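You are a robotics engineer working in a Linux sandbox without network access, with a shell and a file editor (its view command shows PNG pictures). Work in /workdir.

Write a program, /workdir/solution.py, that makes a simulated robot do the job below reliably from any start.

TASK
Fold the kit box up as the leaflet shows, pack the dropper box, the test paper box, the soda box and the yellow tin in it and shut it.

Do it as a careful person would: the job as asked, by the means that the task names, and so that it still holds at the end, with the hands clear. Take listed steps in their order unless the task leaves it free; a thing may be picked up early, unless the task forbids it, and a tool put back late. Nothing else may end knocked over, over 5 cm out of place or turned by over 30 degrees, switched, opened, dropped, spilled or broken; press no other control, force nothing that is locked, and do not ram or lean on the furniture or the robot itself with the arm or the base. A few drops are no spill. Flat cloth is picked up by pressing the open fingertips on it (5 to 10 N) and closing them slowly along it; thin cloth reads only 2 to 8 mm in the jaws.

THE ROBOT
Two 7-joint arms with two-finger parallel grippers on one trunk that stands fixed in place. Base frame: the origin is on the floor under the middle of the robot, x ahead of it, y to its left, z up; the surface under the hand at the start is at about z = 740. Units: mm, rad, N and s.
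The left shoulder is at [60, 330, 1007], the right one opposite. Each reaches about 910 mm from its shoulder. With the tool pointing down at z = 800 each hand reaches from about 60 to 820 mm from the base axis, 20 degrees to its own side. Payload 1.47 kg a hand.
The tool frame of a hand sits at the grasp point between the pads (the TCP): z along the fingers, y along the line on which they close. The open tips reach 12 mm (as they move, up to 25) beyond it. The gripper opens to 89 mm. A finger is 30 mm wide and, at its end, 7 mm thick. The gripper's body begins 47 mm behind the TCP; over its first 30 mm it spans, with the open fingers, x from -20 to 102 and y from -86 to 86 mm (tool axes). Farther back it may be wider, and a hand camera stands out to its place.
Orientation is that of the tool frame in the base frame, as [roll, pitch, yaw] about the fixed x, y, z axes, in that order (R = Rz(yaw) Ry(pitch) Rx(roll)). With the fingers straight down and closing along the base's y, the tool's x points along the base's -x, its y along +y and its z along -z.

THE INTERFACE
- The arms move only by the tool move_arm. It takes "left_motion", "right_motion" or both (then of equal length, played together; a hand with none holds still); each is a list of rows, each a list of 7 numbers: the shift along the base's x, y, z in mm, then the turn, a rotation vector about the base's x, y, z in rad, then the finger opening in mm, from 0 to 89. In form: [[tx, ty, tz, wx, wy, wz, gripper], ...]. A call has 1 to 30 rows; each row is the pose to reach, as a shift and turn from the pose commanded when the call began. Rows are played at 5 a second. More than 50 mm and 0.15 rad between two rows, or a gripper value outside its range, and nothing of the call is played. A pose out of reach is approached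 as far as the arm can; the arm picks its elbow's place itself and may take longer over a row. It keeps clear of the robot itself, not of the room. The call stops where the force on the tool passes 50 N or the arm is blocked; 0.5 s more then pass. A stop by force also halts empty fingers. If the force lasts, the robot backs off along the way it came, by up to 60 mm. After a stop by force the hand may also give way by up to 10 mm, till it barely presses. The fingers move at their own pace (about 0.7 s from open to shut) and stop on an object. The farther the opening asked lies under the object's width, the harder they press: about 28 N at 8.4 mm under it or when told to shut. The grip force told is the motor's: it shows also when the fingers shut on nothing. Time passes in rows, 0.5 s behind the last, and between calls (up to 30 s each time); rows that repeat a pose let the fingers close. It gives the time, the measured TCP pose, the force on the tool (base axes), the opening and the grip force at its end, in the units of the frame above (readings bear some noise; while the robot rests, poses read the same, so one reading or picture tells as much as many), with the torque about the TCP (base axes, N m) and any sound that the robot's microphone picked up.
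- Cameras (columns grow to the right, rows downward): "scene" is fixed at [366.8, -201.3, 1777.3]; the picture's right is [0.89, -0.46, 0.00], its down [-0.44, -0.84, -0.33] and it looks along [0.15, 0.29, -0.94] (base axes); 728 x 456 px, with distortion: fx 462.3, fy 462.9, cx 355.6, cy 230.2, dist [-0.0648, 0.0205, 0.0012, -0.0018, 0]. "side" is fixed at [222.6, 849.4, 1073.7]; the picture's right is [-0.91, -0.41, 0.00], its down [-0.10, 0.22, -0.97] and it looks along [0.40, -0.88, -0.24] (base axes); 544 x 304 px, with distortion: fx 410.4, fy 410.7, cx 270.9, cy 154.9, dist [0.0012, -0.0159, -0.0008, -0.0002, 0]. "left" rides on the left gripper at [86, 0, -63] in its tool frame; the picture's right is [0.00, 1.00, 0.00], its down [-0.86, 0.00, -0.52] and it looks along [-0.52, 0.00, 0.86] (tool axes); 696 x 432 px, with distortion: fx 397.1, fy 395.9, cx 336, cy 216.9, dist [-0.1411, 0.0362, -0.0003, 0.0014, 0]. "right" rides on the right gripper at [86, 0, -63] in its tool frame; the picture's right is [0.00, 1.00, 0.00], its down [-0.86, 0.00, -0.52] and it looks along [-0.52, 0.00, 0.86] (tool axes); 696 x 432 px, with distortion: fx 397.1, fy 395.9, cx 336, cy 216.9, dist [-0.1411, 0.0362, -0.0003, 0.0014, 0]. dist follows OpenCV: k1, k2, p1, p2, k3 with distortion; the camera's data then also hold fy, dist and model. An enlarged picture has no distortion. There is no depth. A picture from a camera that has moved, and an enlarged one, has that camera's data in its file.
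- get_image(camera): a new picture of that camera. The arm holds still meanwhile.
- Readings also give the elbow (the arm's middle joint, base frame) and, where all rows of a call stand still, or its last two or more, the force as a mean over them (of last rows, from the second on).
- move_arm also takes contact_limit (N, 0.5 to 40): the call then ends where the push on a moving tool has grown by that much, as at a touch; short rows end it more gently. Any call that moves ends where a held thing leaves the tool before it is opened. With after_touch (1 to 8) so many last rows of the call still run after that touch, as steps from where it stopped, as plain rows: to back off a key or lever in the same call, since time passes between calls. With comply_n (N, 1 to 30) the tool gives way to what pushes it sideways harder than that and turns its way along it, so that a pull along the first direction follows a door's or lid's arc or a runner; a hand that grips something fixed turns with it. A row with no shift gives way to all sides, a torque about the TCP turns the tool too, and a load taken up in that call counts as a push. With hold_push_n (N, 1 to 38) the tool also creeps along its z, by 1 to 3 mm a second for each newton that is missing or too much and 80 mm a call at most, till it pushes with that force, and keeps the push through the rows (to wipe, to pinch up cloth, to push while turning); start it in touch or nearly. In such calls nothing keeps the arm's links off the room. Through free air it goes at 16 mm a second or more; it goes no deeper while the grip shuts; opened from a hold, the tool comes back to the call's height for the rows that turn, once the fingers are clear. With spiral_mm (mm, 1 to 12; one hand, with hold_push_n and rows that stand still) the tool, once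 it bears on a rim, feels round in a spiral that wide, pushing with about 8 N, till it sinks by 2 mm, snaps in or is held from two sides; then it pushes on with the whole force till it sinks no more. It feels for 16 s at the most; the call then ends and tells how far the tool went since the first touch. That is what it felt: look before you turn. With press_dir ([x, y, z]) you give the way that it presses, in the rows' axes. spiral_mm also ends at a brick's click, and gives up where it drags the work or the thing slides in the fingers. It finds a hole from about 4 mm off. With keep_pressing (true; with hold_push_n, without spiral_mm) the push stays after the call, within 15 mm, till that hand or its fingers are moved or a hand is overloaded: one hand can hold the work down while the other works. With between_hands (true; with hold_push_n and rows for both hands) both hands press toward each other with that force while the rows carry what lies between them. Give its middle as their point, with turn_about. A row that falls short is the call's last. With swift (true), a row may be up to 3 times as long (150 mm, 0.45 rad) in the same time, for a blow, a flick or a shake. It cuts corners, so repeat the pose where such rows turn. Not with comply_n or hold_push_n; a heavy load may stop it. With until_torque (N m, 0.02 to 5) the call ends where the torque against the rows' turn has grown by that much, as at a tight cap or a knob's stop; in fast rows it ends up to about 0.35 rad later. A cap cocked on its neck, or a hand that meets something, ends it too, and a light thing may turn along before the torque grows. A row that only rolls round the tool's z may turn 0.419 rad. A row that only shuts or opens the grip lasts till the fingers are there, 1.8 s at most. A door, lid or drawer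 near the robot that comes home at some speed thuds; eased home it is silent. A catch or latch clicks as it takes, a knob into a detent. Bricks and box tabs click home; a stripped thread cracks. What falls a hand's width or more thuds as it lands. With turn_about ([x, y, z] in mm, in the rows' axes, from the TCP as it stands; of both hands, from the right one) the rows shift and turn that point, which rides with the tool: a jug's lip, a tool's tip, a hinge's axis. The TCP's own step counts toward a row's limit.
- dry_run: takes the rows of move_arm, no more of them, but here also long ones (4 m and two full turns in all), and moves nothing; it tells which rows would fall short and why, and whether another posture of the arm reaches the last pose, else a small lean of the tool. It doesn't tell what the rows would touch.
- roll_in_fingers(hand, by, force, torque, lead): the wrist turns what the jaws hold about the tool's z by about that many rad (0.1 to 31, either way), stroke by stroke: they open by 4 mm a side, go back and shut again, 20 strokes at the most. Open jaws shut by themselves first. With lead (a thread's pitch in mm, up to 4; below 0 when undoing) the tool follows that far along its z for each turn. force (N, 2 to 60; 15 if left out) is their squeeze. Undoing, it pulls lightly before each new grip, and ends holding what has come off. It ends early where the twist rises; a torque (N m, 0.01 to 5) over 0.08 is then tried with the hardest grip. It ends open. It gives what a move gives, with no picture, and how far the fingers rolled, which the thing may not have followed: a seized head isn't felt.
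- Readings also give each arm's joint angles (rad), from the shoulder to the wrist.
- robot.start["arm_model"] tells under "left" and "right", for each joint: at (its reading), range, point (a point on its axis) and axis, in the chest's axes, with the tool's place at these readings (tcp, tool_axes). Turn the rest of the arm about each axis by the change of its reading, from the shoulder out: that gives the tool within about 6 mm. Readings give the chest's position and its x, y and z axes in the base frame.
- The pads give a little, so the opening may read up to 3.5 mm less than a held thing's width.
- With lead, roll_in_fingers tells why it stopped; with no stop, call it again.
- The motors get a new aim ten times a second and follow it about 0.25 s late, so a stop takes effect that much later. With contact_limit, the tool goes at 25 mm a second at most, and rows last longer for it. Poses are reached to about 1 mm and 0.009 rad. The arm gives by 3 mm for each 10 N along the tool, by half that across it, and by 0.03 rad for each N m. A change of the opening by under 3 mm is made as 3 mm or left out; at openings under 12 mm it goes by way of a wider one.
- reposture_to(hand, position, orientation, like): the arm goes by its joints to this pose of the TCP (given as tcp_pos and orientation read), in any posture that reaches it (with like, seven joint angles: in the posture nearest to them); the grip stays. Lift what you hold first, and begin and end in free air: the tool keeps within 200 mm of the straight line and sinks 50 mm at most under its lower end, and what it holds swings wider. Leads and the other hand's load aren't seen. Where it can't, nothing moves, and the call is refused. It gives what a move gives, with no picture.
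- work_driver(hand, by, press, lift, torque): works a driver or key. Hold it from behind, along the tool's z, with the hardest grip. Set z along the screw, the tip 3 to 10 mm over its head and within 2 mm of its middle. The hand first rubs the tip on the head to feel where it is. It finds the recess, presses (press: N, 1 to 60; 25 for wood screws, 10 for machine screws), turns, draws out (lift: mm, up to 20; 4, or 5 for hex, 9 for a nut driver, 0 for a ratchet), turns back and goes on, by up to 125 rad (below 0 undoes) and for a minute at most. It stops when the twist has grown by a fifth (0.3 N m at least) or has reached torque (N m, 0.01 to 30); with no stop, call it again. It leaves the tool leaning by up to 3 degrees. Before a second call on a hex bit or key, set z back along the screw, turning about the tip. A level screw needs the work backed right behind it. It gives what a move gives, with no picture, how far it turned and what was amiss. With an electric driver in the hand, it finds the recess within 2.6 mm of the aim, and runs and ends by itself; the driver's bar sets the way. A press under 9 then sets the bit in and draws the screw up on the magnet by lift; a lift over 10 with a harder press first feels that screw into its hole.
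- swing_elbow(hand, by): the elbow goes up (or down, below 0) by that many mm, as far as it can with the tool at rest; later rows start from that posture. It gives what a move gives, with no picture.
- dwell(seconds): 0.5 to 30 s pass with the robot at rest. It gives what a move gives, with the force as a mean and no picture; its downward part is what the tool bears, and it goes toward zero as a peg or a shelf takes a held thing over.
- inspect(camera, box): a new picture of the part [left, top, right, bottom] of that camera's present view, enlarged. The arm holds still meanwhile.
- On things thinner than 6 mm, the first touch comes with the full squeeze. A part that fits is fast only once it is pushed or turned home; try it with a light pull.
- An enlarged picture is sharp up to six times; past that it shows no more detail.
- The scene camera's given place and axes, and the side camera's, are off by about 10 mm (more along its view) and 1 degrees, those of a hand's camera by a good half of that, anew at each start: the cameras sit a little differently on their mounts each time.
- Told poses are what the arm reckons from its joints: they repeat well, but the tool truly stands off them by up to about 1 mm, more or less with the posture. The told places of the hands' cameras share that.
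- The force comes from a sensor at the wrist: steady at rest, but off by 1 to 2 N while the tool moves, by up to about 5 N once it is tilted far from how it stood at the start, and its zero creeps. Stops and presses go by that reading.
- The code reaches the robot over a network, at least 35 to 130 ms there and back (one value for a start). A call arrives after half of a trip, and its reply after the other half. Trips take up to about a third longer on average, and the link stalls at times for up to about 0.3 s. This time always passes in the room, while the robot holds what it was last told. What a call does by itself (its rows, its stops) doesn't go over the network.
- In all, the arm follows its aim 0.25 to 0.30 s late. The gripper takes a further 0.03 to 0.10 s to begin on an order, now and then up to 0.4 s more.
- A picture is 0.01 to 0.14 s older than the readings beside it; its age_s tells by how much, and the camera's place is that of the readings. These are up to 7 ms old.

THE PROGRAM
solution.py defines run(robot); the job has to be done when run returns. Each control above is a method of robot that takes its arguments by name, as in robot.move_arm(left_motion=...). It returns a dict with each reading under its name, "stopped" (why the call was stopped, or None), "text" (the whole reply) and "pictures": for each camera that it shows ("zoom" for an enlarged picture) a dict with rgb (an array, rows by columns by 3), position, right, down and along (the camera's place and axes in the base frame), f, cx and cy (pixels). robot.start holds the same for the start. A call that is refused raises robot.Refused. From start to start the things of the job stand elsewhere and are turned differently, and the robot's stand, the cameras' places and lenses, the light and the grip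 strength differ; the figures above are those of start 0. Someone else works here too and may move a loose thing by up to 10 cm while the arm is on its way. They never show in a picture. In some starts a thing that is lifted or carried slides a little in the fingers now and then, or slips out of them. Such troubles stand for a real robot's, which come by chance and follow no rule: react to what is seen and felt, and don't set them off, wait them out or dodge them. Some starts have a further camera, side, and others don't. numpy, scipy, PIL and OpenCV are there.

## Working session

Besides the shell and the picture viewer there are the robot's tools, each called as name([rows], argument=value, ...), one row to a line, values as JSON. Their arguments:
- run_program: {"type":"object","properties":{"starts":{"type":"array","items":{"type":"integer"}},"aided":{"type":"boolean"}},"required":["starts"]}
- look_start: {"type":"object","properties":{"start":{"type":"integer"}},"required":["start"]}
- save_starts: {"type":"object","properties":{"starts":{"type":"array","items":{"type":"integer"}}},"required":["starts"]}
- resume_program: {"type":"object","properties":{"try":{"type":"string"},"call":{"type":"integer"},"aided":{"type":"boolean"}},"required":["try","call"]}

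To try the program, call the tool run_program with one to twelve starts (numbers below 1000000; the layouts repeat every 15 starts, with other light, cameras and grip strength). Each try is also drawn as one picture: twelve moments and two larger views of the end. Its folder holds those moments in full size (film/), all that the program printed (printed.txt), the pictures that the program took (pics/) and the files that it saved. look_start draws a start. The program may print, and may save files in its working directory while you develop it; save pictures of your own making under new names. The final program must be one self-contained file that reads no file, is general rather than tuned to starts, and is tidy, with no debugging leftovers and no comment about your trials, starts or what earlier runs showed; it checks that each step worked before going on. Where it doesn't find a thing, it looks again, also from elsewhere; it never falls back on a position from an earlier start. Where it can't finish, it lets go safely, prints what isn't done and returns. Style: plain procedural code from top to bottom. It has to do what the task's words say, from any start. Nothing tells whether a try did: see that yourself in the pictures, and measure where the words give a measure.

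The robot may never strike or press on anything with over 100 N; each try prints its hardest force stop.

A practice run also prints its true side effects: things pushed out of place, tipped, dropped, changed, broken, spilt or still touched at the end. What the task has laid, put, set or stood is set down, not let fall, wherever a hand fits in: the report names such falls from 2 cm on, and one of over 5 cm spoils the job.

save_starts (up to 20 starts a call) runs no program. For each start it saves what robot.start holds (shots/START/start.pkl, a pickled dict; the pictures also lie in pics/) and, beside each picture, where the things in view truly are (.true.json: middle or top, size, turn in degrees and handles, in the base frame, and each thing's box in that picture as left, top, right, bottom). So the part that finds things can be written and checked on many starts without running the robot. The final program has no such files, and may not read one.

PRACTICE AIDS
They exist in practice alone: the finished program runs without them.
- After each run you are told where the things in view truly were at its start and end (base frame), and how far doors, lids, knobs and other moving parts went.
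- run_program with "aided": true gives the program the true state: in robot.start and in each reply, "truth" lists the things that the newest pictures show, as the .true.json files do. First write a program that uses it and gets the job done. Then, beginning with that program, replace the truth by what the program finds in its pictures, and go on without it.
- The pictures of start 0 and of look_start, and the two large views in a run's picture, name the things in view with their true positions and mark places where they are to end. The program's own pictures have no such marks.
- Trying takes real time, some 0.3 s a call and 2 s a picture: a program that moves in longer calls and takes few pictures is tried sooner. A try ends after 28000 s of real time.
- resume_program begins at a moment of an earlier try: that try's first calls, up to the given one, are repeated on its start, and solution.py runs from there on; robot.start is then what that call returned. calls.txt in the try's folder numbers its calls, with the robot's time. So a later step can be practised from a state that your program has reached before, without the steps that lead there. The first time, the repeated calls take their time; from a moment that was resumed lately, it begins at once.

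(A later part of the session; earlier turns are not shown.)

```bash
cd /workdir/dev; cat core.py
```

```text
import re
from itertools import product

import cv2
import numpy as np
from scipy.spatial.transform import Rotation

TABLE = 740.
SIDE = {'left': 1, 'right': -1}
AREA, CELL = (240, 960, -620, 620), 4.
DOWN = [0, 0, -1]
HIGH = 95
SURE, SEEN = 0.84, 0.5
CLEAR = 30

S = {}


class Trouble(Exception):
    """A step went wrong and may be tried again."""


class Unfinished(Exception):
    """The job can't go on."""


def A(*values):
    return np.array(values, float)


def unit(v):
    return np.asarray(v, float) / np.linalg.norm(v)


def cs(degrees):
    return A(np.cos(np.radians(degrees)), np.sin(np.radians(degrees)))


def signed(degrees):
    return (degrees + 180) % 360 - 180


def lifted(points, z):
    return np.concatenate([points, np.full(points.shape[:-1] + (1,), z)], -1)


def frame(pose):
    """The box's axes: u across it and away from the robot, v toward the lid, z up."""
    c, s = cs(pose[2])
    return A(A(c, s, 0) * S['mirror'], (-s, c, 0), (0, 0, 1))


def in_base(points, pose):
    return points @ frame(pose) + A(pose[0], pose[1], TABLE)


def in_box(points, pose):
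    return (points - A(pose[0], pose[1], TABLE)) @ frame(pose).T


def way(u, v, z=0):
    return A(u, v, z) @ frame(S['pose'])


# A hand's pose: x, y, z of the TCP; the heading of its camera's side; its lean along x and y; the opening.

def tip_length(opening):
    return np.sqrt(55 ** 2 - (opening / 2 - 9) ** 2) - 29.9


def lean_turn(lean):
    n = np.linalg.norm(lean)
    return Rotation.from_rotvec(A(-lean[1], lean[0], 0) * (np.arctan(n) / n if n > 1e-9 else 0)).as_matrix()


def axes(q):
    c, s = cs(q[3])
    return lean_turn(q[4:6]) @ A((c, s, 0), (s, -c, 0), (0, 0, -1))


def tips_at(x, y, height, heading, lean, opening):
    q = A(x, y, TABLE + height, heading, *lean, opening)
    q[:3] -= axes(q)[:, 2] * tip_length(opening)
    return q


def at(u, v, z, heading, lean=(0, 0), opening=0):
    """The pose with the fingertips at a place of the box; heading and lean are in the box's axes too."""
    d = way(*cs(heading))
    return tips_at(*in_base(A(u, v, z), S['pose'])[:2], z, np.degrees(np.arctan2(d[1], d[0])), way(*lean)[:2], opening)


def shifted(hand, shift, opening=None):
    q = S['aim'][hand].copy()
    q[:3] += shift
    q[6] = q[6] if opening is None else opening
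    return q


def measured(hand):
    turn = Rotation.from_euler('xyz', S['reply'][hand + '_orientation']).as_matrix()
    lean = turn[:2, 2] / turn[2, 2]
    x = lean_turn(lean).T @ turn[:, 0]
    aim = S['aim'][hand]
    return A(*S['reply'][hand + '_tcp_pos'], aim[3] + signed(np.degrees(np.arctan2(x[1], x[0])) - aim[3]), *lean, aim[6])


def rebase(hand):
    S['aim'][hand] = measured(hand)


def width(hand):
    return S['reply'][hand + '_gripper_width']


def tip(hand):
    q = measured(hand)
    return in_box(q[:3] + axes(q)[:, 2] * tip_length(width(hand)), S['pose'])


def force(hand):
    return frame(S['pose']) @ S['reply'][hand + '_wrist_force']


def note(reply):
    S['reply'] = reply
    S['clicks'] += ' '.join(re.findall('heard:.*', reply['text'])).count('click')


def wound(hand, heading):
    """A heading as the wrist reaches it."""
    centre = 180 + 158 * SIDE[hand]
    return centre + signed(heading - centre)


def move(paths, step=45., turn=8., rest=0, **options):
    """Takes one or both hands through poses; tells whether a touch ended it."""
    hands = list(paths)
    rows = [A(*[S['aim'][h] for h in hands])]
    for k in range(max(map(len, paths.values()))):
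        goal = A(*[paths[h][min(k, len(paths[h]) - 1)] for h in hands])
        for q, now, h in zip(goal, rows[-1], hands):
            if abs(q[3] - now[3]) > 1e-6:
                q[3] = wound(h, q[3])
        d = goal - rows[-1]
        turns = np.hypot(d[:, 3], np.degrees(np.linalg.norm(d[:, 4:6], axis=1)))
        count = max(1, *np.linalg.norm(d[:, :3], axis=1) / step, *turns / turn)
        rows += list(np.linspace(rows[-1], goal, int(np.ceil(count - 1e-6)) + 1)[1:])
    rows = A(*rows[1:], *[rows[-1]] * rest)
    for first in range(0, len(rows), 30):
        motion = {}
        for h, part in zip(hands, rows[first:first + 30].swapaxes(0, 1)):
            start = S['aim'][h]
            motion[h + '_motion'] = [np.r_[q[:3] - start[:3], Rotation.from_matrix(axes(q) @ axes(start).T).as_rotvec(),
                                           np.clip(q[6], 0, 89)].tolist() for q in part]
        note(S['robot'].move_arm(**motion, **options))
        stop = S['reply']['stopped']
        row = re.search(r'row (\d+)', stop or '')
        last = min(first + (int(row.group(1)) if row else 30), len(rows)) - 1
        S['aim'].update(zip(hands, rows[last].copy()))
        D.trace(paths, options)
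        gaps = {h: np.linalg.norm(measured(h)[:3] - S['aim'][h][:3]) - np.linalg.norm(force(h)) for h in hands}
        astray = [h for h in hands if stop or gaps[h] > 5 and 'hold_push_n' not in options]
        for h in astray:
            D.short(h, gaps[h], stop)
            rebase(h)
        if stop and 'changed by as much' in stop:
            return True
        if stop and ('held thing' not in stop or S['carrying']) or astray and max(gaps.values()) > 75:
            raise Trouble(stop or 'the arm falls short of its aim')
        if stop or astray and last + 1 < len(rows):
            return move(dict(zip(hands, rows[min(last + 1, len(rows) - 1):].swapaxes(0, 1))), step, turn, **options)
    return False


def wait(seconds):
    note(S['robot'].dwell(seconds=seconds))


def begin(robot):
    S.clear()
    S.update(robot=robot, reply=robot.start, aim={}, mirror=1, pose=np.zeros(3), clicks=0, misses=0, locked=False, lost=False,
             carrying=None, holding=None, mount={hand: np.zeros(6) for hand in SIDE}, white={}, items={}, fallen=set(),
             angle=dict.fromkeys(PANELS, 0))
    for hand, side in SIDE.items():
        heading = 180 + side * (150 + np.degrees(robot.start[hand + '_joint angles'][6]))
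        S['aim'][hand] = A(0, 0, 0, heading, 0, 0, width(hand))
        rebase(hand)
```

```bash
cd /workdir/dev; cat model.py fold.py
```

```text
# The half-folded box in pictures

RANGES = {'front wall': range(0, 96, 4), 'wall top': range(0, 96, 6), 'back wall': range(0, 70, 2)}
LOCKED = dict.fromkeys(['front wall', 'wall top', ('side', 1), ('side', -1), ('front ear', 1), ('front ear', -1)], 89.5)
FACES = {name: rim(panel[3]) for name, panel in PANELS.items()}


def placed(angles):
    """The turn and shift that take each panel from the flat blank to the box. The wall top's two creases count as alike."""
    places = {None: (np.eye(3), np.zeros(3))}
    for name, (parent, hinge, d, _) in PANELS.items():
        turn, shift = places[parent]
        fold = cv2.Rodrigues(A(d[1], -d[0], 0) * np.radians(angles[parent if name == 'inner wall' else name]))[0]
        places[name] = turn @ fold, turn @ (hinge - fold @ hinge) + shift
    return places


def borne_by(names):
    """The named panels and all that hang on them."""
    names = list(names)
    for name, panel in PANELS.items():
        names += [name] * (panel[0] in names and name not in names)
    return names


def contour(eye, angles, names):
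    """The rim points of the named panels' faces that can be seen from an eye, and the rim's way at each."""
    places, parts = placed(angles), []
    for name in names:
        (points, normals), (turn, shift) = FACES[name], places[name]
        facing = np.sign((eye - shift) @ turn[:, 2] - 1.5)
        parts.append((lifted(points, 1.5 + 1.5 * facing) @ turn.T + shift, normals @ turn.T[:2],
                      normals[:, ::-1] * (-facing, facing) @ turn.T[:2], np.full(len(points), list(PANELS).index(name))))
    points, normals, tangents, owner = (np.concatenate(part) for part in zip(*parts))
    clear = np.ones(len(points), bool)
    for k, name in enumerate(PANELS):
        turn, shift = places[name]
        start, ray = (eye - shift) @ turn, (points + 2 * normals - eye) @ turn
        reach = (1.5 - start[2]) / (ray[:, 2] + 1e-9)
        near = clear & (reach > 0) & (reach < 1.04) & (owner != k)
        clear[near] = ~within(PANELS[name][3], start + ray[near] * reach[near, None], 1.5)
    return points[clear], tangents[clear]


def edge_map(picture, blur):
    """Which way the picture turns toward the card's colour, strong and faint edges alike; nothing on the fingers."""
    colour = tint(picture['soft'])
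    card = cv2.GaussianBlur(np.float32(0.3 * np.log(picture['soft'][..., 1] + 12) - colour.real + colour.imag), (0, 0), blur)
    slope = np.dstack(np.gradient(card)[::-1])
    slope /= cv2.dilate(np.linalg.norm(slope, axis=2), np.ones((4 * blur + 1,) * 2))[..., None] + 0.04 / blur
    for s in (1, -1):
        corners = A(*[(x, s * (picture['opening'] / 2 + y), tip_length(picture['opening']) + z) for x in (17, -17)
                      for y, z in ((-2, 2), (8, 2), (14, -27), (-2, -60), (34, -60))])
        cv2.fillConvexPoly(slope, np.int32(hull(project(picture, from_tool(picture, corners)))), 0)
    return slope


def agreement(pictures, blur, poses, angles, names=PANELS):
    """For each of some near poses, how many pixels of the named panels' rims run along edges in the pictures."""
    total = np.zeros(len(poses))
    for picture in pictures:
        if blur not in picture:
            picture[blur] = edge_map(picture, blur)
        points, tangents = contour(in_box(camera(picture)[0], np.mean(poses, 0)), angles, names)
        if len(points):
            pixels, ahead = (project(picture, A(*[in_base(p, pose) for pose in poses])) for p in (points, points + 4 * tangents))
            found = cv2.remap(picture[blur], np.float32(np.clip(pixels, -9, 9999)), None, cv2.INTER_LINEAR)
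            along = np.clip(ahead - pixels, -20, 20) * S['mirror']
            total += (found[..., 0] * along[..., 1] - found[..., 1] * along[..., 0]).sum(1)
    return total


def best_pose(pictures, blur, pose, angles, step, count):
    """The score of the best pose on a grid round a pose, and that pose. Poses near the last known one are preferred."""
    steps = np.stack(np.meshgrid(*[np.arange(-count, count + 1)] * 3), -1).reshape(-1, 3)
    poses = pose + steps * A(step, step, step / 2.5)
    scores = agreement(pictures, blur, poses, angles) - 3 * np.linalg.norm((poses - S['pose']) * (1, 1, 2.5), axis=1)
    return scores.max(), poses[scores.argmax()]


def best_angles(pictures, blur, pose, angles, ranges):
    """The angles with the best of the given values for some panels. Values near the expected ones are preferred."""
    def score(trial):
        change = sum(abs(trial[name] - S['angle'][name]) for name in ranges)
        return agreement(pictures, blur, [pose], trial, borne_by(ranges))[0] - 0.4 * change
    return max(({**angles, **dict(zip(ranges, values))} for values in product(*ranges.values())), key=score)


def fit_angles(pictures, names, pose, ranges):
    """Seeks the named panels' angles anew, trims those of the other raised panels and then the pose."""
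    ranges = {name: [S['angle'][name], *ranges.get(name, range(-8, 130, 2))] for name in names}
    angles = best_angles(pictures, 4 if set(names) & set(RANGES) else 2, pose, S['angle'], ranges) if names else S['angle']
    loose = [name for name in PANELS if angles[name] > 10 and name not in names and not (S['locked'] and name in LOCKED)]
    for blur, trimmed in ((2, [*names, *loose]), (1, names), (1, names)):
        for name in trimmed:
            step = blur / (2 if name in ('back wall', 'lid') else 1)
            angles = best_angles(pictures, blur, pose, angles, {name: angles[name] + step * np.arange(-5, 6)})
        score, pose = best_pose(pictures, blur, pose, angles, 0.4 * blur, 2)
    return score, pose, angles


def fit_box(pictures, names, ranges):
    pose = best_pose(pictures, 2, best_pose(pictures, 4, S['pose'], S['angle'], 3, 5)[1], S['angle'], 1, 3)[1]
    starts = [pose] + [S['pose']] * bool(np.linalg.norm(pose - S['pose']) > 3)
    return max((fit_angles(pictures, names, start, ranges) for start in starts), key=lambda fit: fit[0])


# Folding

# Where a hand holds the box down: the hand, v, the height there, heading, lean, push.
HOLDS = {'floor rear': ('L', 35, 3, 90, 0.5, 27), 'floor front': ('F', -35, 3, -90, -0.5, 27),
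         'lid': ('F', 175, 3, -90, -0.5, 27), 'front wall': ('F', -77, 49, 0, -0.7, 22)}
GAP = 52


def feel_down(hand, depth, limit=2.5):
    return move({hand: [shifted(hand, A(0, 0, -depth))]}, step=1.5, contact_limit=limit)


def press(paths, push, **options):
    move(paths, hold_push_n=push, keep_pressing=True, press_dir=DOWN, **options)


def release(height=HIGH):
    """Ends the hold the way the arm has given, so that the card isn't drawn along."""
    if S['holding']:
        role, *_, push = HOLDS[S['holding']]
        hand, S['holding'] = S[role], None
        given = (measured(hand) - S['aim'][hand])[:2]
        move({hand: [shifted(hand, A(*given, 0.75 * push + up)) for up in (0, min(height, 20))]}, step=7, rest=2)
        rebase(hand)
        rise(hand, height)


def hold(spot):
    """Holds the box down. The arm gives outward as it presses, so it is drawn in by as much."""
    if S['holding'] == spot:
        return
    release()
    role, v, z, heading, lean, push = HOLDS[spot]
    hand = S[role]
    check([from_end('L', 270) if role == 'F' else from_end('F', -150)])
    move({hand: [at(0, v, height, heading, (0, lean)) for height in (130, z + 15)]}, rest=1)
    if not feel_down(hand, 16) or abs(tip(hand)[2] - z - 6) > 5:
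        raise Trouble('the %s is not where it should be' % spot)
    S['holding'] = spot
    inward = 0.16 * push * unit(shoulder(hand) - S['aim'][hand][:2])
    for share in (0.5, 1):
        press({hand: [shifted(hand, A(*inward, 0))]}, share * push, step=1.5, rest=2)
    D.log('hold ' + spot, hand)


def brace(d, amount=4):
    """Shifts the holding hand until it pulls the card along d with so many newtons. Over 10 N the card slides."""
    role, *_, push = HOLDS[S['holding']]
    shift = way(*(force(S[role])[:2] + amount * d) / 1.3)
    press({S[role]: [shifted(S[role], shift)]}, push, step=2.5, rest=3)
    D.log('braced', S[role])


def steer(spot):
    """Slides the held box back where a spot of it has crept from its place. Tells whether it had to."""
    lack = frame(S['pose'])[:2] @ (in_base(spot, S['goal']) - in_base(spot, S['pose']))
    if -5 < lack[0] < 8 and abs(lack[1]) < 20:
        return False
    brace(unit(lack), 10 + 1.3 * min(np.linalg.norm(lack), 50))
    S['pose'] = S['pose'] + way(*unit(lack) * min(np.linalg.norm(lack), 50))
    brace(np.zeros(2))
    return True


def drag(goal):
    """Slides the flat blank under the fingertips of both hands. It lags behind them, so they go farther."""
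    pose, spots, paths = S['pose'], {}, {}
    for role, heading, choices in (('F', -60, (-165, -110, -50)), ('L', 60, (315, 270, 220, 170))):
        choices = [A(u, v, 0) for v in choices for u in (0, 40)]
        spot = next((p for p in choices if read(S['from rim'], in_base(p, pose)) > 30), choices[-1])
        spots[S[role]] = spot
        paths[S[role]] = [at(*spot[:2], z, heading, (0, heading / 300)) for z in (150, 16)]
    move(paths, rest=1)
    for hand in spots:
        if not feel_down(hand, 18):
            raise Trouble('the blank is not felt')
    press({hand: [S['aim'][hand]] for hand in spots}, 7, rest=3)
    for hand, spot in spots.items():
        shift = 1.2 * (in_base(spot, goal) - in_base(spot, pose))
        paths[hand] = [shifted(hand, shift + 4 * unit(shift) - (2, 0, 0))]
        paths[hand][0][3] += goal[2] - pose[2]
    press(paths, 7, step=8, rest=2)
    move({hand: [shifted(hand, A(0, 0, 60))] for hand in spots}, step=15, rest=2)
    for hand in spots:
        rebase(hand)


def arrange():
    """Sets aside what lies in the blank's way, slides the blank to its goal and holds it there."""
    release()
    take_stock()
    goal = A(*S['goal'][:2], S['pose'][2] + signed(S['goal'][2] - S['pose'][2]))
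    D.say('arrange', S['pose'], goal)
    if make_room(goal):
        if (abs(goal - S['pose']) > (6, 8, 2)).any():
            return drag(goal)
        hold('floor rear')
        check([from_end('F', -150)])
        return (abs(goal - S['pose']) < (15, 15, 4)).all()


def finger(hinge, d, s, z, heading):
    """The open hand, tilted outward, with the pad's edge of its outer finger s out from a hinge."""
    c, n = cs(11 if d[0] < 0 else 6)
    return at(*(hinge + d * (s - GAP / 2 * c)), z + GAP / 2 * n, heading, d * n / c, GAP)


def finger_place(hand, hinge, d):
    return A((tip(hand)[:2] - hinge) @ d, tip(hand)[2]) + GAP / 2 * cs(-11 if d[0] < 0 else -6)


def lift_edge(hand, hinge, d, length, heading, push):
    """Pushes the pad against a flat panel's edge and takes it up. Gives the hinge as felt, and the finger's lowest level."""
    pose = lambda s, z: finger(hinge, d, s, z, heading)
    move({hand: [pose(length + 6, HIGH), pose(length + 6, 7)]}, rest=2)
    feel_down(hand, 10, 2)
    low = finger_place(hand, hinge, d)[1]
    if low > 2.6:
        raise Trouble('the finger lands on something beside the card')
    sink = 0.7 + 2.2 * max(d[0], 0)
    move({hand: [pose(length + 6, low - 0.7), pose(length + 1, low - 0.7), pose(length - 6, low - sink)]}, step=3, rest=1)
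    for arc, slope in (((0, 0, 0), 0), ((8, 20, 32), 12), ((40, 48), 36)):
        path = [pose(length * c - 6, low + length * s - sink + 0.7 * (s > 0)) for c, s in cs(arc).T]
        move({hand: path}, rest=1, hold_push_n=push, keep_pressing=True, press_dir=(-way(*d * cs(slope)[0], cs(slope)[1])).tolist())
        if slope == 0:
            felt = finger_place(hand, hinge, d)[0] - length
        D.lift(arc[-1], low, finger_place(hand, hinge, d), force(hand))
    move({hand: [shifted(hand, way(*-d * 0.33, 0.12) * length)]}, step=3, rest=2)
    D.log('further', hand)
    move({hand: [shifted(hand, way(*d * 55))]}, step=12, rest=1)
    rebase(hand)
    D.show('lifted')
    return hinge + d * np.clip(felt, -3, 3), low


def fold_over(hand, hinge, d, length, heading, start, end, push):
    """Gets a finger behind a panel, raising it first if it lies flat, and folds it to an angle. Gives the hinge."""
    def behind(a, out=0, up=0):
        c, s = cs(a)
        if a < 90:
            return finger(hinge, d, length * c + 1.5 * s - np.interp(a, (40, 80), (4, 0)) + out, max(length * s - 12, low + 0.5) + up, heading)
        return finger(hinge, d, (length - 10) * c + 1.5 * s, 1.5 + (length - 10) * s - 1.5 * c, heading)
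    low, first = 2.5, max(start - 25, 14)
    if start < 12:
        hinge, low = lift_edge(hand, hinge, d, length, heading, push)
    move({hand: [behind(first, 14, 27 if start < 12 else 80), behind(first, 14, 6), behind(first, 14)]}, step=15, rest=1)
    move({hand: [behind(a) for a in np.linspace(first, end, 14)]}, step=6, rest=1)
    rebase(hand)
    move({hand: [behind(end)]}, step=3, rest=2)
    D.log('over', hand)
    return hinge


def fold_panel(name, end, seconds, enough):
    """Folds a side, a wing or the flap so far past upright that it springs back to about upright."""
    _, hinge, d, outline = PANELS[name]
    length = ((outline - hinge[:2]) @ d[:2]).max()
    role, spot, v = ('F', 'floor rear', -35) if name[0] == 'side' else ('L', 'lid', 245)
    hand, hinge, d = S[role], A(hinge[0], v) if d[0] else hinge[:2], d[:2]
    heading = np.sign(v) * 90 * abs(d[0])
    hold(spot)
    check([from_end(role, -150 if role == 'F' else 290)], name)
    if S['angle'][name] >= enough:
        return True
    if d[0] and steer(A(*hinge, 0)):
        check([from_end(role, -150 if role == 'F' else 290)])
    brace(d, 4 if d[0] < 0 else 6)
    hinge = fold_over(hand, hinge, d, length, heading, S['angle'][name], end, 8 if d[0] < 0 else 13)
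    wait(seconds)
    path = (-4, length - 10), (10, length - 10), (28, length + 12), (28, HIGH)
    move({hand: [finger(hinge, d, s, z, heading) for s, z in path]}, step=14, rest=1)
    rebase(hand)
    S['angle'][name] = 80


def fold_ear(name):
    role, spot, end = ('F', 'floor rear', -1) if name[0] == 'front ear' else ('L', 'floor front', 1)
    hand = S[role]

    def pose(a, z=10, out=0):
        c, s = cs(a)
        u, v = 81.5 - 32 * s + 1.5 * c + np.clip(30 * c, -7, 7) + out, 98 + 32 * c + 1.5 * s
        return at(name[1] * u, end * v, z, 90 * end, (0, 0.2 * end))
    hold(spot)
    check([from_end(role, 150 * end)], name)
    if S['angle'][name] >= 70:
        return True
    move({hand: [pose(0, HIGH, 36), pose(0, 22, 36), pose(0, 10, 28)]})
    move({hand: [pose(a) for a in np.linspace(0, 152, 12)]}, step=8, rest=2)
    wait(6)
    move({hand: [pose(a) for a in np.linspace(152, 60, 5)] + [pose(60, HIGH)]}, step=20)
    S['angle'][name] = 85


def raise_front():
    """Stands the inner wall up, pinches it and draws the front wall up by it."""
    hand, hinge, d = S['F'], A(0, -138.3), A(0, -1)
    hold('floor rear')
    check([from_end('F', -170), from_above(-95, 270)], 'front wall', 'wall top')
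    if S['angle']['front wall'] >= 25:
        return True
    brace(d, 2)
    hinge = fold_over(hand, hinge, d, 48.2, 0, 2 * S['angle']['wall top'], 90, 8)
    pose = lambda v, z, opening: at(0, hinge[1] + v, z, 0, opening=opening)
    move({hand: [pose(20, 30, 44), pose(10, 22, 24), pose(0, 20, 6), pose(0, 20, 0)]}, step=4, rest=2)
    D.log('pinch', hand)
    if 1.5 < width(hand) < 6:
        arc = [pose(51.7 * (1 - c), 20 + 47 * s, 0) for c, s in cs(np.linspace(0, 88, 9)).T]
        move({hand: arc + arc[-1:] * 4 + arc[:4:-1]}, step=6, rest=1)
        S['angle'].update({'front wall': 41, 'wall top': 18})
        release()
    move({hand: [shifted(hand, 0, 70)]}, rest=2)
    move({hand: [shifted(hand, A(0, 0, 60))]}, rest=2)
    rebase(hand)


def lock_front():
    """Rolls the inner wall over the ears, pinches it to the front wall and presses its tabs into the slots."""
    hand = S['F']

    def inner(v, z, opening=52, tilt=10):
        c, s = cs(tilt)
        return at(0, v - opening / 2 * c, z - opening / 2 * s, 0, (0, -s / c), opening)
    check([from_end('F', -170), from_above(-95, 270)], 'front wall', 'wall top')
    if S['angle']['front wall'] >= 80:
        if S['clicks'] < 2:
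            hold('front wall')
            wait(2)
            release()
        S['angle'].update(LOCKED)
        S['locked'] = S['clicks'] >= 2
        return S['locked']
    hold('floor rear')
    S['clicks'] = 0
    if S['angle']['wall top'] < 30:
        move({hand: [inner(-170, 130), inner(-165, 64)]})
        move({hand: [inner(*p) for p in ((-125, 68), (-95, 80, 64), (-72, 77, 76), (-61, 64, 76), (-56, 52, 76))]}, step=7, rest=1)
        D.show('rolled')
        move({hand: [inner(-55, 50, opening) for opening in np.linspace(70, 34, 10)]}, rest=2)
    else:
        move({hand: [inner(-110, 150, 60, 42), inner(-105, 72, 60, 42)]})
        move({hand: [inner(*p) for p in ((-75, 80, 60, 42), (-48, 82, 60, 42), (-53, 62, 42, 28), (-55, 50, 34))]}, step=5, turn=4, rest=2)
    D.show('backed')
    move({hand: [inner(-55, 38, 34, 6), inner(-54, 26, 35, 0), inner(-57, 16, 36, -10)]}, step=4, turn=3, rest=1)
    D.log('down', hand); D.show('down')
    for p in ((-64.5, 12, 28.5, -10), (-71, 15.5, 20, -5), (-76, 18, 13, 0), (-82.5, 19, 0, 4)):
        move({hand: [inner(*p)]}, step=2, rest=2)
        D.log('closing', hand); D.show('closing')
    for _ in range(4):
        if width(hand) < 12.5:
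            break
        move({hand: [at(0, -82, 15, 0, (0, 0.17), width(hand) + 4)] * 3 + [at(0, -82, 15, 0, (0, 0.17))]}, turn=4, rest=3)
        move({hand: [at(0, -82, 18, 0, (0, -0.1))]}, turn=3, rest=3)
        D.log('wiggle', hand); D.show('wiggle')
    move({hand: [at(0, -83, 12, 0)]}, step=2, rest=2)
    D.log('seat', hand)
    move({hand: [at(0, -83, z, 0, opening=60) for z in (22, 22, 22, 22, 75)] + [at(0, -77, z, 0, (0, -0.7)) for z in (80, 64)]}, rest=1)
    feel_down(hand, 34, 15)
    D.log('top', hand)
    rebase(hand)
    S['angle'].update(LOCKED)


def raise_back():
    """Pinches the flap and lifts the lid by it until the back wall stands."""
    hand = S['L']

    def pose(a, opening, out=0):
        c, s = cs(a)
        n, t = cs(np.interp(a, (50, 100), (0, 22)))
        return at(0, 86.5 + 211 * c - (20 + out) * t, 1.5 + 211 * s + (20 + out) * n, 0, (-0.5 * t, -t / n), opening)
    hold('front wall')
    check([from_end('L', 290)], 'back wall')
    start = S['angle']['back wall']
    if start >= 26:
        return True
    move({hand: [pose(start, 60, 70), pose(start, 60), pose(start, 0)]}, step=25, rest=3)
    D.log('flap', hand)
    if 1.5 < width(hand) < 6:
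        move({hand: [pose(a, 0) for a in np.linspace(start, 100, 16)]}, step=20, rest=5)
        D.log('up', hand)
        D.show('up')
        wait(6)
        move({hand: [pose(a, 0) for a in np.linspace(100, 40, 10)]}, step=20, rest=1)
        start = 40
        S['angle'].update({'back wall': 40, 'flap': 50})
    move({hand: [pose(start, 80), pose(start, 80), pose(start, 80, 70)]}, step=15, rest=1)
```

```bash
cd /workdir/dev; cat shut.py sight.py; cat dbg2.py
```

```text
# Packing and shutting

SLOTS = {'dropper box': (-25, 35), 'yellow tin': (44.5, 35), 'test paper box': (-33, -22), 'soda box': (35, -22)}


def inside(name):
    """Whether an item was last seen on the box's floor, clear of where the wings and the flap go."""
    item = S['items'][name]
    u, v, _ = in_box(lifted(item_rim(item), TABLE), S['pose']).T
    return item['score'] >= SURE and item['size'][2] < 42 and abs(u).max() < 73 and -66 < v.min() and v.max() < 82


def packed(name):
    """Whether an item lies inside and leaves room for those that are still to come."""
    outline = in_box(lifted(item_rim(S['items'][name]), TABLE), S['pose'])[:, :2]
    return inside(name) and not any((abs(outline - SLOTS[other]) < A(*ITEMS[other][0][:2]) / 2 + (-2, 8)).all(1).any()
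                                    for other in SLOTS if not inside(other))


def look_inside():
    """Looks straight down into the box and notes its pose and what lies in it."""
    stand_by(S['L'])
    picture = from_above(0, 290)
    check([picture], 'back wall', ranges={'back wall': range(24, 44, 2)})
    for name in ITEMS:
        item = sighting(picture, name, around(S['pose'], 110), 0.8)
        if item['score'] >= SURE:
            S['items'][name] = item
            D.item(name, item, 'top', 0)
        elif item['score'] < SEEN and inside(name):
            S['items'][name]['score'] = 0


def pack():
    """Puts the next item into its slot. Tells whether all lie in the box."""
    look_inside()
    for name in sorted(SLOTS, key=lambda name: name not in S['fallen']):
        if not packed(name):
            close_in(name)
        if not packed(name):
            if take(name):
                put(in_base(A(*SLOTS[name], 0), S['pose'])[:2], S['pose'][2], 3)
            return False
    return True


def against(v, z):
    """The shut hand, leaning toward the lid's end, with the front corner of its tip at a place."""
    return at(0, *(A(v, z) + 15 * unit((1, -0.7))), 90, (0, 0.7))


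def behind_lid(a, r=185):
    c, s = cs(a)
    return against(86.5 + r * c + 1.5 * s, 1.5 + r * s - 1.5 * c)


def lid_point(b, along, out):
    c, s = cs(b)
    return A(86.5 - along * s + out * c, 49.8 + along * c + out * s)


def on_lid(b, r, out=0):
    return at(0, *lid_point(b, r, 1.5 + out + 15 * abs(cs(b - 55)[1])), 90, (0, 0.7))


def on_corner(b, x, y, out=0):
    """The open hand with one fingertip on the lid and the other at x, y from the lid's front edge."""
    rear, front = lid_point(b, 120, 1.5 + out), lid_point(b, 162.6 + x, y + out)
    d = rear - front
    return at(0, *(rear + front) / 2, 0, (0, -d[1] / d[0]), np.linalg.norm(d))


def likeness(pictures, b):
    """How well two views agree on the lid's print if the lid stands at an angle."""
    u, along = np.mgrid[-60:60, 20:152]
    points = in_base(np.dstack([u, *lid_point(b, along, 1.5)]), S['pose'])
    lights = [np.log(np.nan_to_num(sample(picture, project(picture, points))[..., 1]) + 12) for picture in pictures]
    first, second = (cv2.GaussianBlur(light, (0, 0), 1.2) - cv2.GaussianBlur(light, (0, 0), 4) for light in lights)
    return (first * second).sum() / (np.linalg.norm(first) * np.linalg.norm(second) + 1e-9)


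def lid_angle():
    """How far the lid has swung from the flat blank; 180 degrees is shut."""
    if S['angle']['lid'] > 0:
        pictures = [from_above(v, 400) for v in (50, -120)]
        match, b = max((likeness(pictures, b), b) for b in np.arange(50, 100, 0.5))
        D.say('print', match, b); D.pair(pictures)
        if match > 0.6:
            S['angle'].update({'back wall': 88, 'lid': b + 2})
            if b < 87:
                check(pictures)
        else:
            S['angle'].update({'back wall': 50, 'lid': 46})
            check(pictures, 'back wall', 'lid', ranges={'back wall': range(30, 92, 6), 'lid': range(0, 64, 2)})
    return S['angle']['back wall'] + S['angle']['lid']


def shut():
    """One hand swings the lid over and backs the box; the other tucks the flap in and presses the lid home."""
    front, rear = S['F'], S['L']
    swung = lid_angle()
    if swung >= 177:
        return True
    if swung < 125:
        hold('front wall')
        S['angle']['lid'] = 46
        move({rear: [at(0, 330, 250, 90, (0, 0.7)), behind_lid(24, 250)]})
        move({rear: [behind_lid(a) for a in np.linspace(24, 88, 8)]
              + [on_lid(b, r) for b, r in ((0, 122), (12, 106), (24, 90), (36, 76), (46, 70))]}, step=14, rest=1)
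        D.show('46')
        release(8)
        move({front: [at(0, v, z, 0, (0, -0.7)) for v, z in ((-150, 70), (-170, 150))]}, step=25)
    else:
        move({rear: [at(0, 200, 220, 90, (0, 0.7)), on_lid(30, 70, 25), on_lid(46, 70)]}, step=25)
    move({rear: [on_lid(b, 70) for b in (52, 58, 63, 68)]}, step=6, rest=1)
    D.show('68')
    move({front: [on_corner(68, 26, -16, out) + np.r_[way(0, v), np.zeros(4)] for out, v in ((40, -40), (22, -8), (8, 0))]}, step=25)
    move({front: [on_corner(70, 26, -16)]}, step=4, rest=1)
    move({rear: [on_lid(68, 55, 18), against(104, 80), against(104, 36)]}, step=20)
    move({rear: [against(88.5, 36)]}, step=4, rest=1)
    D.show('backed')
    move({front: [on_corner(70, *p) for p in ((12, -20), (3, -22), (-7, -21))]}, step=2, rest=2)
    D.show('tucked')
    move({front: [on_corner(b, -7, -21) for b in (73, 76, 80)]}, step=4, rest=1)
    move({front: [on_corner(80, 10, -17), on_corner(80, 28, -12)]}, step=3, rest=2)
    D.show('open')
    move({front: [on_corner(b, 28, -12) for b in (84, 88, 92)]}, step=4, rest=2)
    D.log('home', front, rear)
    D.show('home')
    wait(10)
    move({front: [on_corner(92, 28, -12, 90)]}, step=10, rest=1)
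    move({rear: [against(130, 50), against(170, 150)]}, step=10)
    S['angle']['flap'] = 88
    wait(10)
    D.show('left'); D.snap('shut%d' % D.n)


def let_go():
    """Ends whatever the hands were doing and lifts them clear."""
    release()
    for hand in SIDE:
        rebase(hand)
        if S['carrying'] and S['carrying']['hand'] == hand:
            grip, S['carrying'] = S['carrying'], None
            S['items'][grip['name']].update(xy=S['aim'][hand][:2].copy(), score=0)
            S['fallen'].add(grip['name'])
            if width(hand) > grip['width'] - 4:
                move({hand: [shifted(hand, A(0, 0, -tip(hand)[2]))]}, step=4, contact_limit=5)
        move({hand: [shifted(hand, 0, max(S['aim'][hand][6], min(width(hand) + 12, 89)))]}, rest=3)
        rise(hand, 130)


def clear_away():
    let_go()
    for hand in SIDE:
        stand_by(hand)


def persist(what, step, *details, rounds=8):
    """Repeats a step, which looks before it acts, until it sees that it is done."""
    if D.skip(what, details): return
    troubled = False
    for _ in range(rounds):
        try:
            if troubled:
                let_go()
            troubled = False
            for role in 'FL':
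                if twist(S[role]) > 2 * TWISTED and not (S['holding'] and HOLDS[S['holding']][0] == role):
                    stand_by(S[role])
            if S['lost'] and step is not arrange:
                find_box()
            if step(*details):
                return
        except (Trouble, S['robot'].Refused) as trouble:
            print('%s: %s' % (what, trouble))
            troubled = True
    raise Unfinished(what + ' did not work')


def run(robot):
    begin(robot)
    D.start()
    try:
        survey()
        S['goal'] = work_place()
        persist('bringing the blank into reach', arrange, rounds=14)
        for s in (1, -1):
            persist('folding a side', fold_panel, ('side', s), 141, 8, 70)
        for name in ('back ear', 'front ear'):
            for s in (-1, 1):
                persist('folding a ' + name, fold_ear, (name, s))
        persist('raising the front wall', raise_front)
        persist('locking the front wall', lock_front)
        for s in (1, -1):
            persist('folding a wing', fold_panel, ('wing', s), 155, 6, 84)
        persist('folding the flap', fold_panel, 'flap', 163, 6, 60)
        persist('raising the back wall', raise_back)
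        release()
        persist('packing', pack, rounds=16)
        persist('shutting the lid', shut, rounds=4)
        print('The kit box is folded, packed and shut.')
    except (Unfinished, Trouble, robot.Refused) as reason:
        print('Not done: %s.' % reason)
    for _ in range(3):
        try:
            clear_away()
            break
        except (Trouble, robot.Refused) as trouble:
            print('clearing the hands: %s' % trouble)
    D.end()


# Watching the box

def from_end(role, v):
    hand = S[role]
    height = 130 + 130 * (role == 'L' and S['angle']['back wall'] > 10)
    rise(hand, height - 35)
    move({hand: [at(0, v, height, np.sign(v) * 90)]}, rest=3)
    return look(hand)


def from_above(v, height):
    rise(S['F'], height - 130)
    move({S['F']: [view(*in_base(A(0, v, 0), S['pose'])[:2], height, 0, -0.6)]}, rest=3)
    return look(S['F'])


def check(pictures, *names, ranges=RANGES):
    """Notes the box's pose and the angles of its panels."""
    D.before()
    score, pose, angles = fit_box(pictures, names, ranges)
    S['lost'] = score < 220 * len(pictures)
    if not S['lost']:
        S['pose'] = pose
        S['angle'].update({name: angles[name] for name in names})
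    D.seen(pictures, names, score)
    if S['lost']:
        raise Trouble('the box is not seen where it was')


def find_box():
    """Seeks the box all round its last place."""
    pictures, last, fits = overview(*VIEWS[0]), S['pose'], []
    for shift in product((-70, 0, 70), range(-90, 91, 30), (-14, 14)):
        S['pose'] = last + shift
        for step, count in ((10, 3), (3, 2)):
            score, S['pose'] = best_pose(pictures, 4, S['pose'], S['angle'], step, count)
        fits.append((score, S['pose']))
    S['pose'] = max(fits, key=lambda fit: fit[0])[1]
    try:
        check(pictures)
    finally:
        S['pose'] = last if S['lost'] else S['pose']


# ---------------- development aids ----------------
import time, pickle, zlib, base64, builtins
def print(*a,loud=True):
    with open('log.txt','a') as f: builtins.print(*a,file=f)
    if loud or OPT.get('v',1)>0: builtins.print(*a)
np.set_printoptions(precision=1, suppress=True, linewidth=200)
SHORT={'right side':'sR','left side':'sL','right front ear':'fR','left front ear':'fL','right back ear':'bR','left back ear':'bL','front wall':'FW','wall top':'WT','inner wall':'IW','back wall':'BW','lid':'LID','lid flap':'FL','right lid wing':'wR','left lid wing':'wL'}
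def true_name(n):
    if isinstance(n,str): return 'kit box '+{'flap':'lid flap'}.get(n,n)
    return 'kit box %s %s'%('right' if n[1]*S['mirror']>0 else 'left',{'wing':'lid wing'}.get(n[0],n[0]))
def brief(n): return n[:7] if isinstance(n,str) else n[0][:7]+'-+'[n[1]>0]
class Proxy:
    def __init__(s,r): s.r=r; s.start=r.start; s.Refused=r.Refused
    def __getattr__(s,k):
        def f(**kw):
            r=getattr(s.r,k)(**kw); D.n+=1; D.note(r); return r
        return f
class D:
    n=0; T={}; when={}; data=[]; said=set(); stepno=0; lifts=[]; last={}; errs=[]
    def note(r):
        for t in (r.get('truth') or []): D.T[t['name']]=t; D.when[t['name']]=D.n
        for l in re.findall('heard:.*',r.get('text') or ''): print('   #%d'%D.n,l[:80],loud='click' not in l)
    def start():
        S['robot']=Proxy(S['robot']); D.note(S['robot'].start); D.aided='truth' in S['robot'].start or bool(OPT.get('aided'))
        if OPT.get('state'):
            st=pickle.loads(zlib.decompress(base64.b64decode(OPT['state']))); D.until=st.pop('stepno'); D.n=st.pop('n'); D.T=st.pop('T'); S.update(st); S.setdefault('fallen',set()); S.setdefault('misses',0); S.setdefault('locked',D.until>10)
        else: D.until=0; S['cams']=[c for c in ('scene','side') if c in S['robot'].start['pictures']]
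    def skip(what,details):
        D.stepno+=1
        if D.stepno<D.until: return True
        if D.stepno>OPT.get('stop',99): raise Unfinished('stopped for practice')
        st={k:v for k,v in S.items() if k not in('robot','reply')}; st['reply']={k:v for k,v in S['reply'].items() if k!='pictures'}
        pickle.dump(dict(st,stepno=D.stepno,n=D.n,T=D.T),open('state_%d.pkl'%D.stepno,'wb'))
        print('== %d #%d t=%.0f'%(D.stepno,D.n,S['reply']['time']),what,*[d for d in details[:1] if d is not None and str(d) not in what],loud=False)
        D.what=what
    def say(*a):
        print('  ',*[round(float(x),2) if isinstance(x,(float,np.floating)) else np.array(x) if isinstance(x,tuple) else x for x in a],loud=False)
    def trace(paths,options):
        r=S['reply']
        if S['holding']:
            f=np.linalg.norm(force(S[HOLDS[S['holding']][0]]))
            if f>36 or OPT.get('holder'): D.say('#%d holder'%D.n,force(S[HOLDS[S['holding']][0]]),tip(S[HOLDS[S['holding']][0]]))
        if r['stopped'] and 'changed by as much' not in r['stopped']: 
            print('   #%d stopped:'%D.n,r['stopped'][:90],*['%s%s F%s'%(h[0],tip(h),force(h)) for h in SIDE])
            if 'held thing' not in r['stopped']: D.snap('stop%d'%D.n)
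        if not r['stopped'] and 'hold_push_n' not in options:
            for h in paths:
                e=np.linalg.norm(measured(h)[:3]-S['aim'][h][:3])
                D.errs.append((D.n,h,e,np.linalg.norm(force(h)),measured(h)[:3]-S['aim'][h][:3]))
    def short(h,gap,stop):
        if not stop and gap>12: D.say('#%d SHORT'%D.n,h,gap,force(h),np.array(S['reply'][h+'_joint angles']))
    def pair(pictures): pickle.dump(dict(pictures=[{k:v for k,v in p.items() if k!='soft'} for p in pictures],pose=S['pose'],mount=S['mount'],mirror=S['mirror']),open('pair%d.pkl'%D.n,'wb'))
    def snap(name,X=None,size=330):
        X=in_base(A(0,20,50),S['pose']) if X is None else X
        for c in S['cams']:
            P=S['robot'].get_image(camera=c)['pictures'][c]; H,W=P['rgb'].shape[:2]
            d=X-P['position']; z=d@P['along']; u=P['f']*(d@P['right'])/z+P['cx']; v=P['f']*(d@P['down'])/z+P['cy']
            hh=min(size/2*P['f']/z,H/2); ww=hh*W/H; u=np.clip(u,ww,W-ww); v=np.clip(v,hh,H-hh)
            Z=S['robot'].inspect(camera=c,box=[int(b) for b in (u-ww,v-hh,u+ww,v+hh)])['pictures']['zoom']
            cv2.imwrite('%s_%s.png'%(name,c),np.asarray(Z['rgb'])[...,::-1])
    def route(level,stops):
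        if S['carrying']: D.say('route %.0f'%level,*[in_box(A(*s[:2],TABLE),S['pose'])[:2].round() for s in stops])
    dropped=set(); rng=None
    def drop(hand,heading,opening,grip,floor):
        if not OPT.get('drop') or not floor or grip['name'] in D.dropped or len(D.dropped)>=OPT['drop']: return
        if D.rng is None: D.rng=np.random.default_rng(int(abs(S['robot'].start['left_tcp_pos'][0])*10))
        if len(D.dropped)+(4-list(SLOTS).index(grip['name']))>OPT['drop'] and D.rng.random()<0.3: return
        D.dropped.add(grip['name']); r=D.rng
        u,v=(r.uniform(35,108),r.uniform(-45,55)) if r.random()<0.7 else (r.uniform(-30,60),r.uniform(-110,20))
        travel(hand,in_base(A(u,v,0),S['pose'])[:2],72,heading+r.uniform(-35,35),opening,grip['pitch'])
        name=grip['name']; c=S['carrying']; S['carrying']=None
        move({hand:[shifted(hand,0,grip['width']+14)]},rest=4); move({hand:[shifted(hand,A(0,0,30))]},rest=1); move({hand:[shifted(hand,0,opening)]},rest=3); S['carrying']=c
        D.fresh(); t=D.T.get(name); print('   DROP',name,round(u),round(v),'->',in_box(A(*t['centre']),S['pose']) if t else '')
        raise Trouble('dropped for practice')
    def quit(): return OPT.get('quit')
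    def chart(chart):
        cv2.imwrite('chart.png',np.uint8(np.dstack([chart*100+128,np.clip(S['from other']*3,0,255),np.clip(S['from rim']*3,0,255)])[::-1,::-1]))
    def item(name,item,hand,heading):
        t=D.T.get(name); e=''
        if t and 'xy' in item: e='err %s %.0f'%(item['xy']-t['centre'][:2],signed(2*(item['yaw']-t['yaw']))/2)
        D.say('see',name,hand,round(heading),item['score'],item.get('xy'),e)
    def fresh():
        if not D.aided: return
        for c in S['cams']: S['robot'].get_image(camera=c)
    def angles(age=3): return {n:D.T[true_name(n)]['now'] for n in PANELS if n!='floor' and true_name(n) in D.T and D.when.get(true_name(n),-99)>=D.n-age}
    def truth():
        T={k:t for k,t in D.T.items() if D.when.get(k,-99)>=D.n-3}
        if 'kit box' not in T: return None
        a=lambda n: abs(T.get('kit box '+n,{}).get('now',9))
        loc={'right side':(81.5,0),'left side':(-81.5,0),'front wall':(0,-86.6),'back wall':(0,86.5)}
        if a('back wall')<3:
            loc['lid']=(0,134.8)
            if a('lid')<3: loc.update({'lid flap':(0,297.4),'left lid wing':(-77,216.2),'right lid wing':(77,216.2)})
        if a('front wall')<3: loc['wall top']=(0,-134.8)
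        P=[(0,0)]; Q=[T['kit box']['centre'][:2]]
        for n,p in loc.items():
            if 'kit box '+n in T: P.append(p); Q.append(T['kit box '+n]['pivot'][:2])
        P=np.array(P)@[1,1j]; Q=np.array(Q)@[1,1j]
        z=np.sum((Q-Q.mean())*np.conj(P-P.mean()))+4000*np.exp(1j*np.radians(T['kit box']['yaw'])); z/=abs(z); o=Q.mean()-z*P.mean()
        return A(o.real,o.imag,S['pose'][2]+signed(np.degrees(np.angle(z))-S['pose'][2]))
    def changes():
        a=D.angles(); out=' '.join('%s=%d'%(brief(n),v) for n,v in a.items() if abs(v-D.last.get(n,0))>2); D.last.update({n:v for n,v in a.items() if abs(v-D.last.get(n,0))>2}); return out
    def before(): D.was=S['pose'].copy(),dict(S['angle']); D.t0=time.process_time()
    def seen(pictures,names,score):
        t=time.process_time()-D.t0; D.fresh(); pose=D.truth(); a=D.angles(); strip=lambda p:{k:v for k,v in p.items() if k not in('soft',1,2,4,8)}
        D.data.append(dict(n=D.n,what=D.what,picture=strip(pictures[0]),more=[strip(p) for p in pictures[1:]],role=pictures[0]['hand'][0],names=names,true=pose,angles=a,pose=D.was[0],guess=D.was[1],mount=S['mount'],white=S['white'],mirror=S['mirror'],holding=S['holding'],locked=S['locked']))
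        m=dict(a); m.pop('wall top',0); m.pop('inner wall',0)
        if 'wall top' in a and 'inner wall' in a: m['wall top']=(a['wall top']+a['inner wall'])/2
        D.say('#%d'%D.n,S['pose'],'sc%d %.0fs'%(score,t),*['%s=%.0f'%(brief(n),S['angle'][n]) for n in names],*(['| err',S['pose']-pose,D.changes()] if pose is not None else []))
        if pose is not None and (abs((S['pose']-pose)*(1,1,2.5)).max()>4 or any(abs(S['angle'][n]-m[n])>14 for n in names if n in m)):
            print('   #%d MISREAD'%D.n,S['pose']-pose,*['%s=%.0f/%.0f'%(brief(n),S['angle'][n],m.get(n,-99)) for n in names])
            if OPT.get('cheat'): S['pose']=pose; S['angle'].update(m)
    def show(tag):
        if D.aided: D.fresh(); D.say('#%d'%D.n,tag,D.truth(),D.changes())
    def log(tag,*hs):
        D.say(tag,*['%s%s F%s w%.1f'%(h[0],tip(h),force(h),width(h)) for h in hs])
    def lift(a,table,place,f):
        D.lifts.append('%s'%place)
        if a==48: D.say('lift %.1f'%table,*D.lifts,f); D.lifts=[]
    def end():
        D.show('end'); pickle.dump(D.data,open('looks.pkl','wb')); pickle.dump(D.errs,open('errs.pkl','wb'))
```

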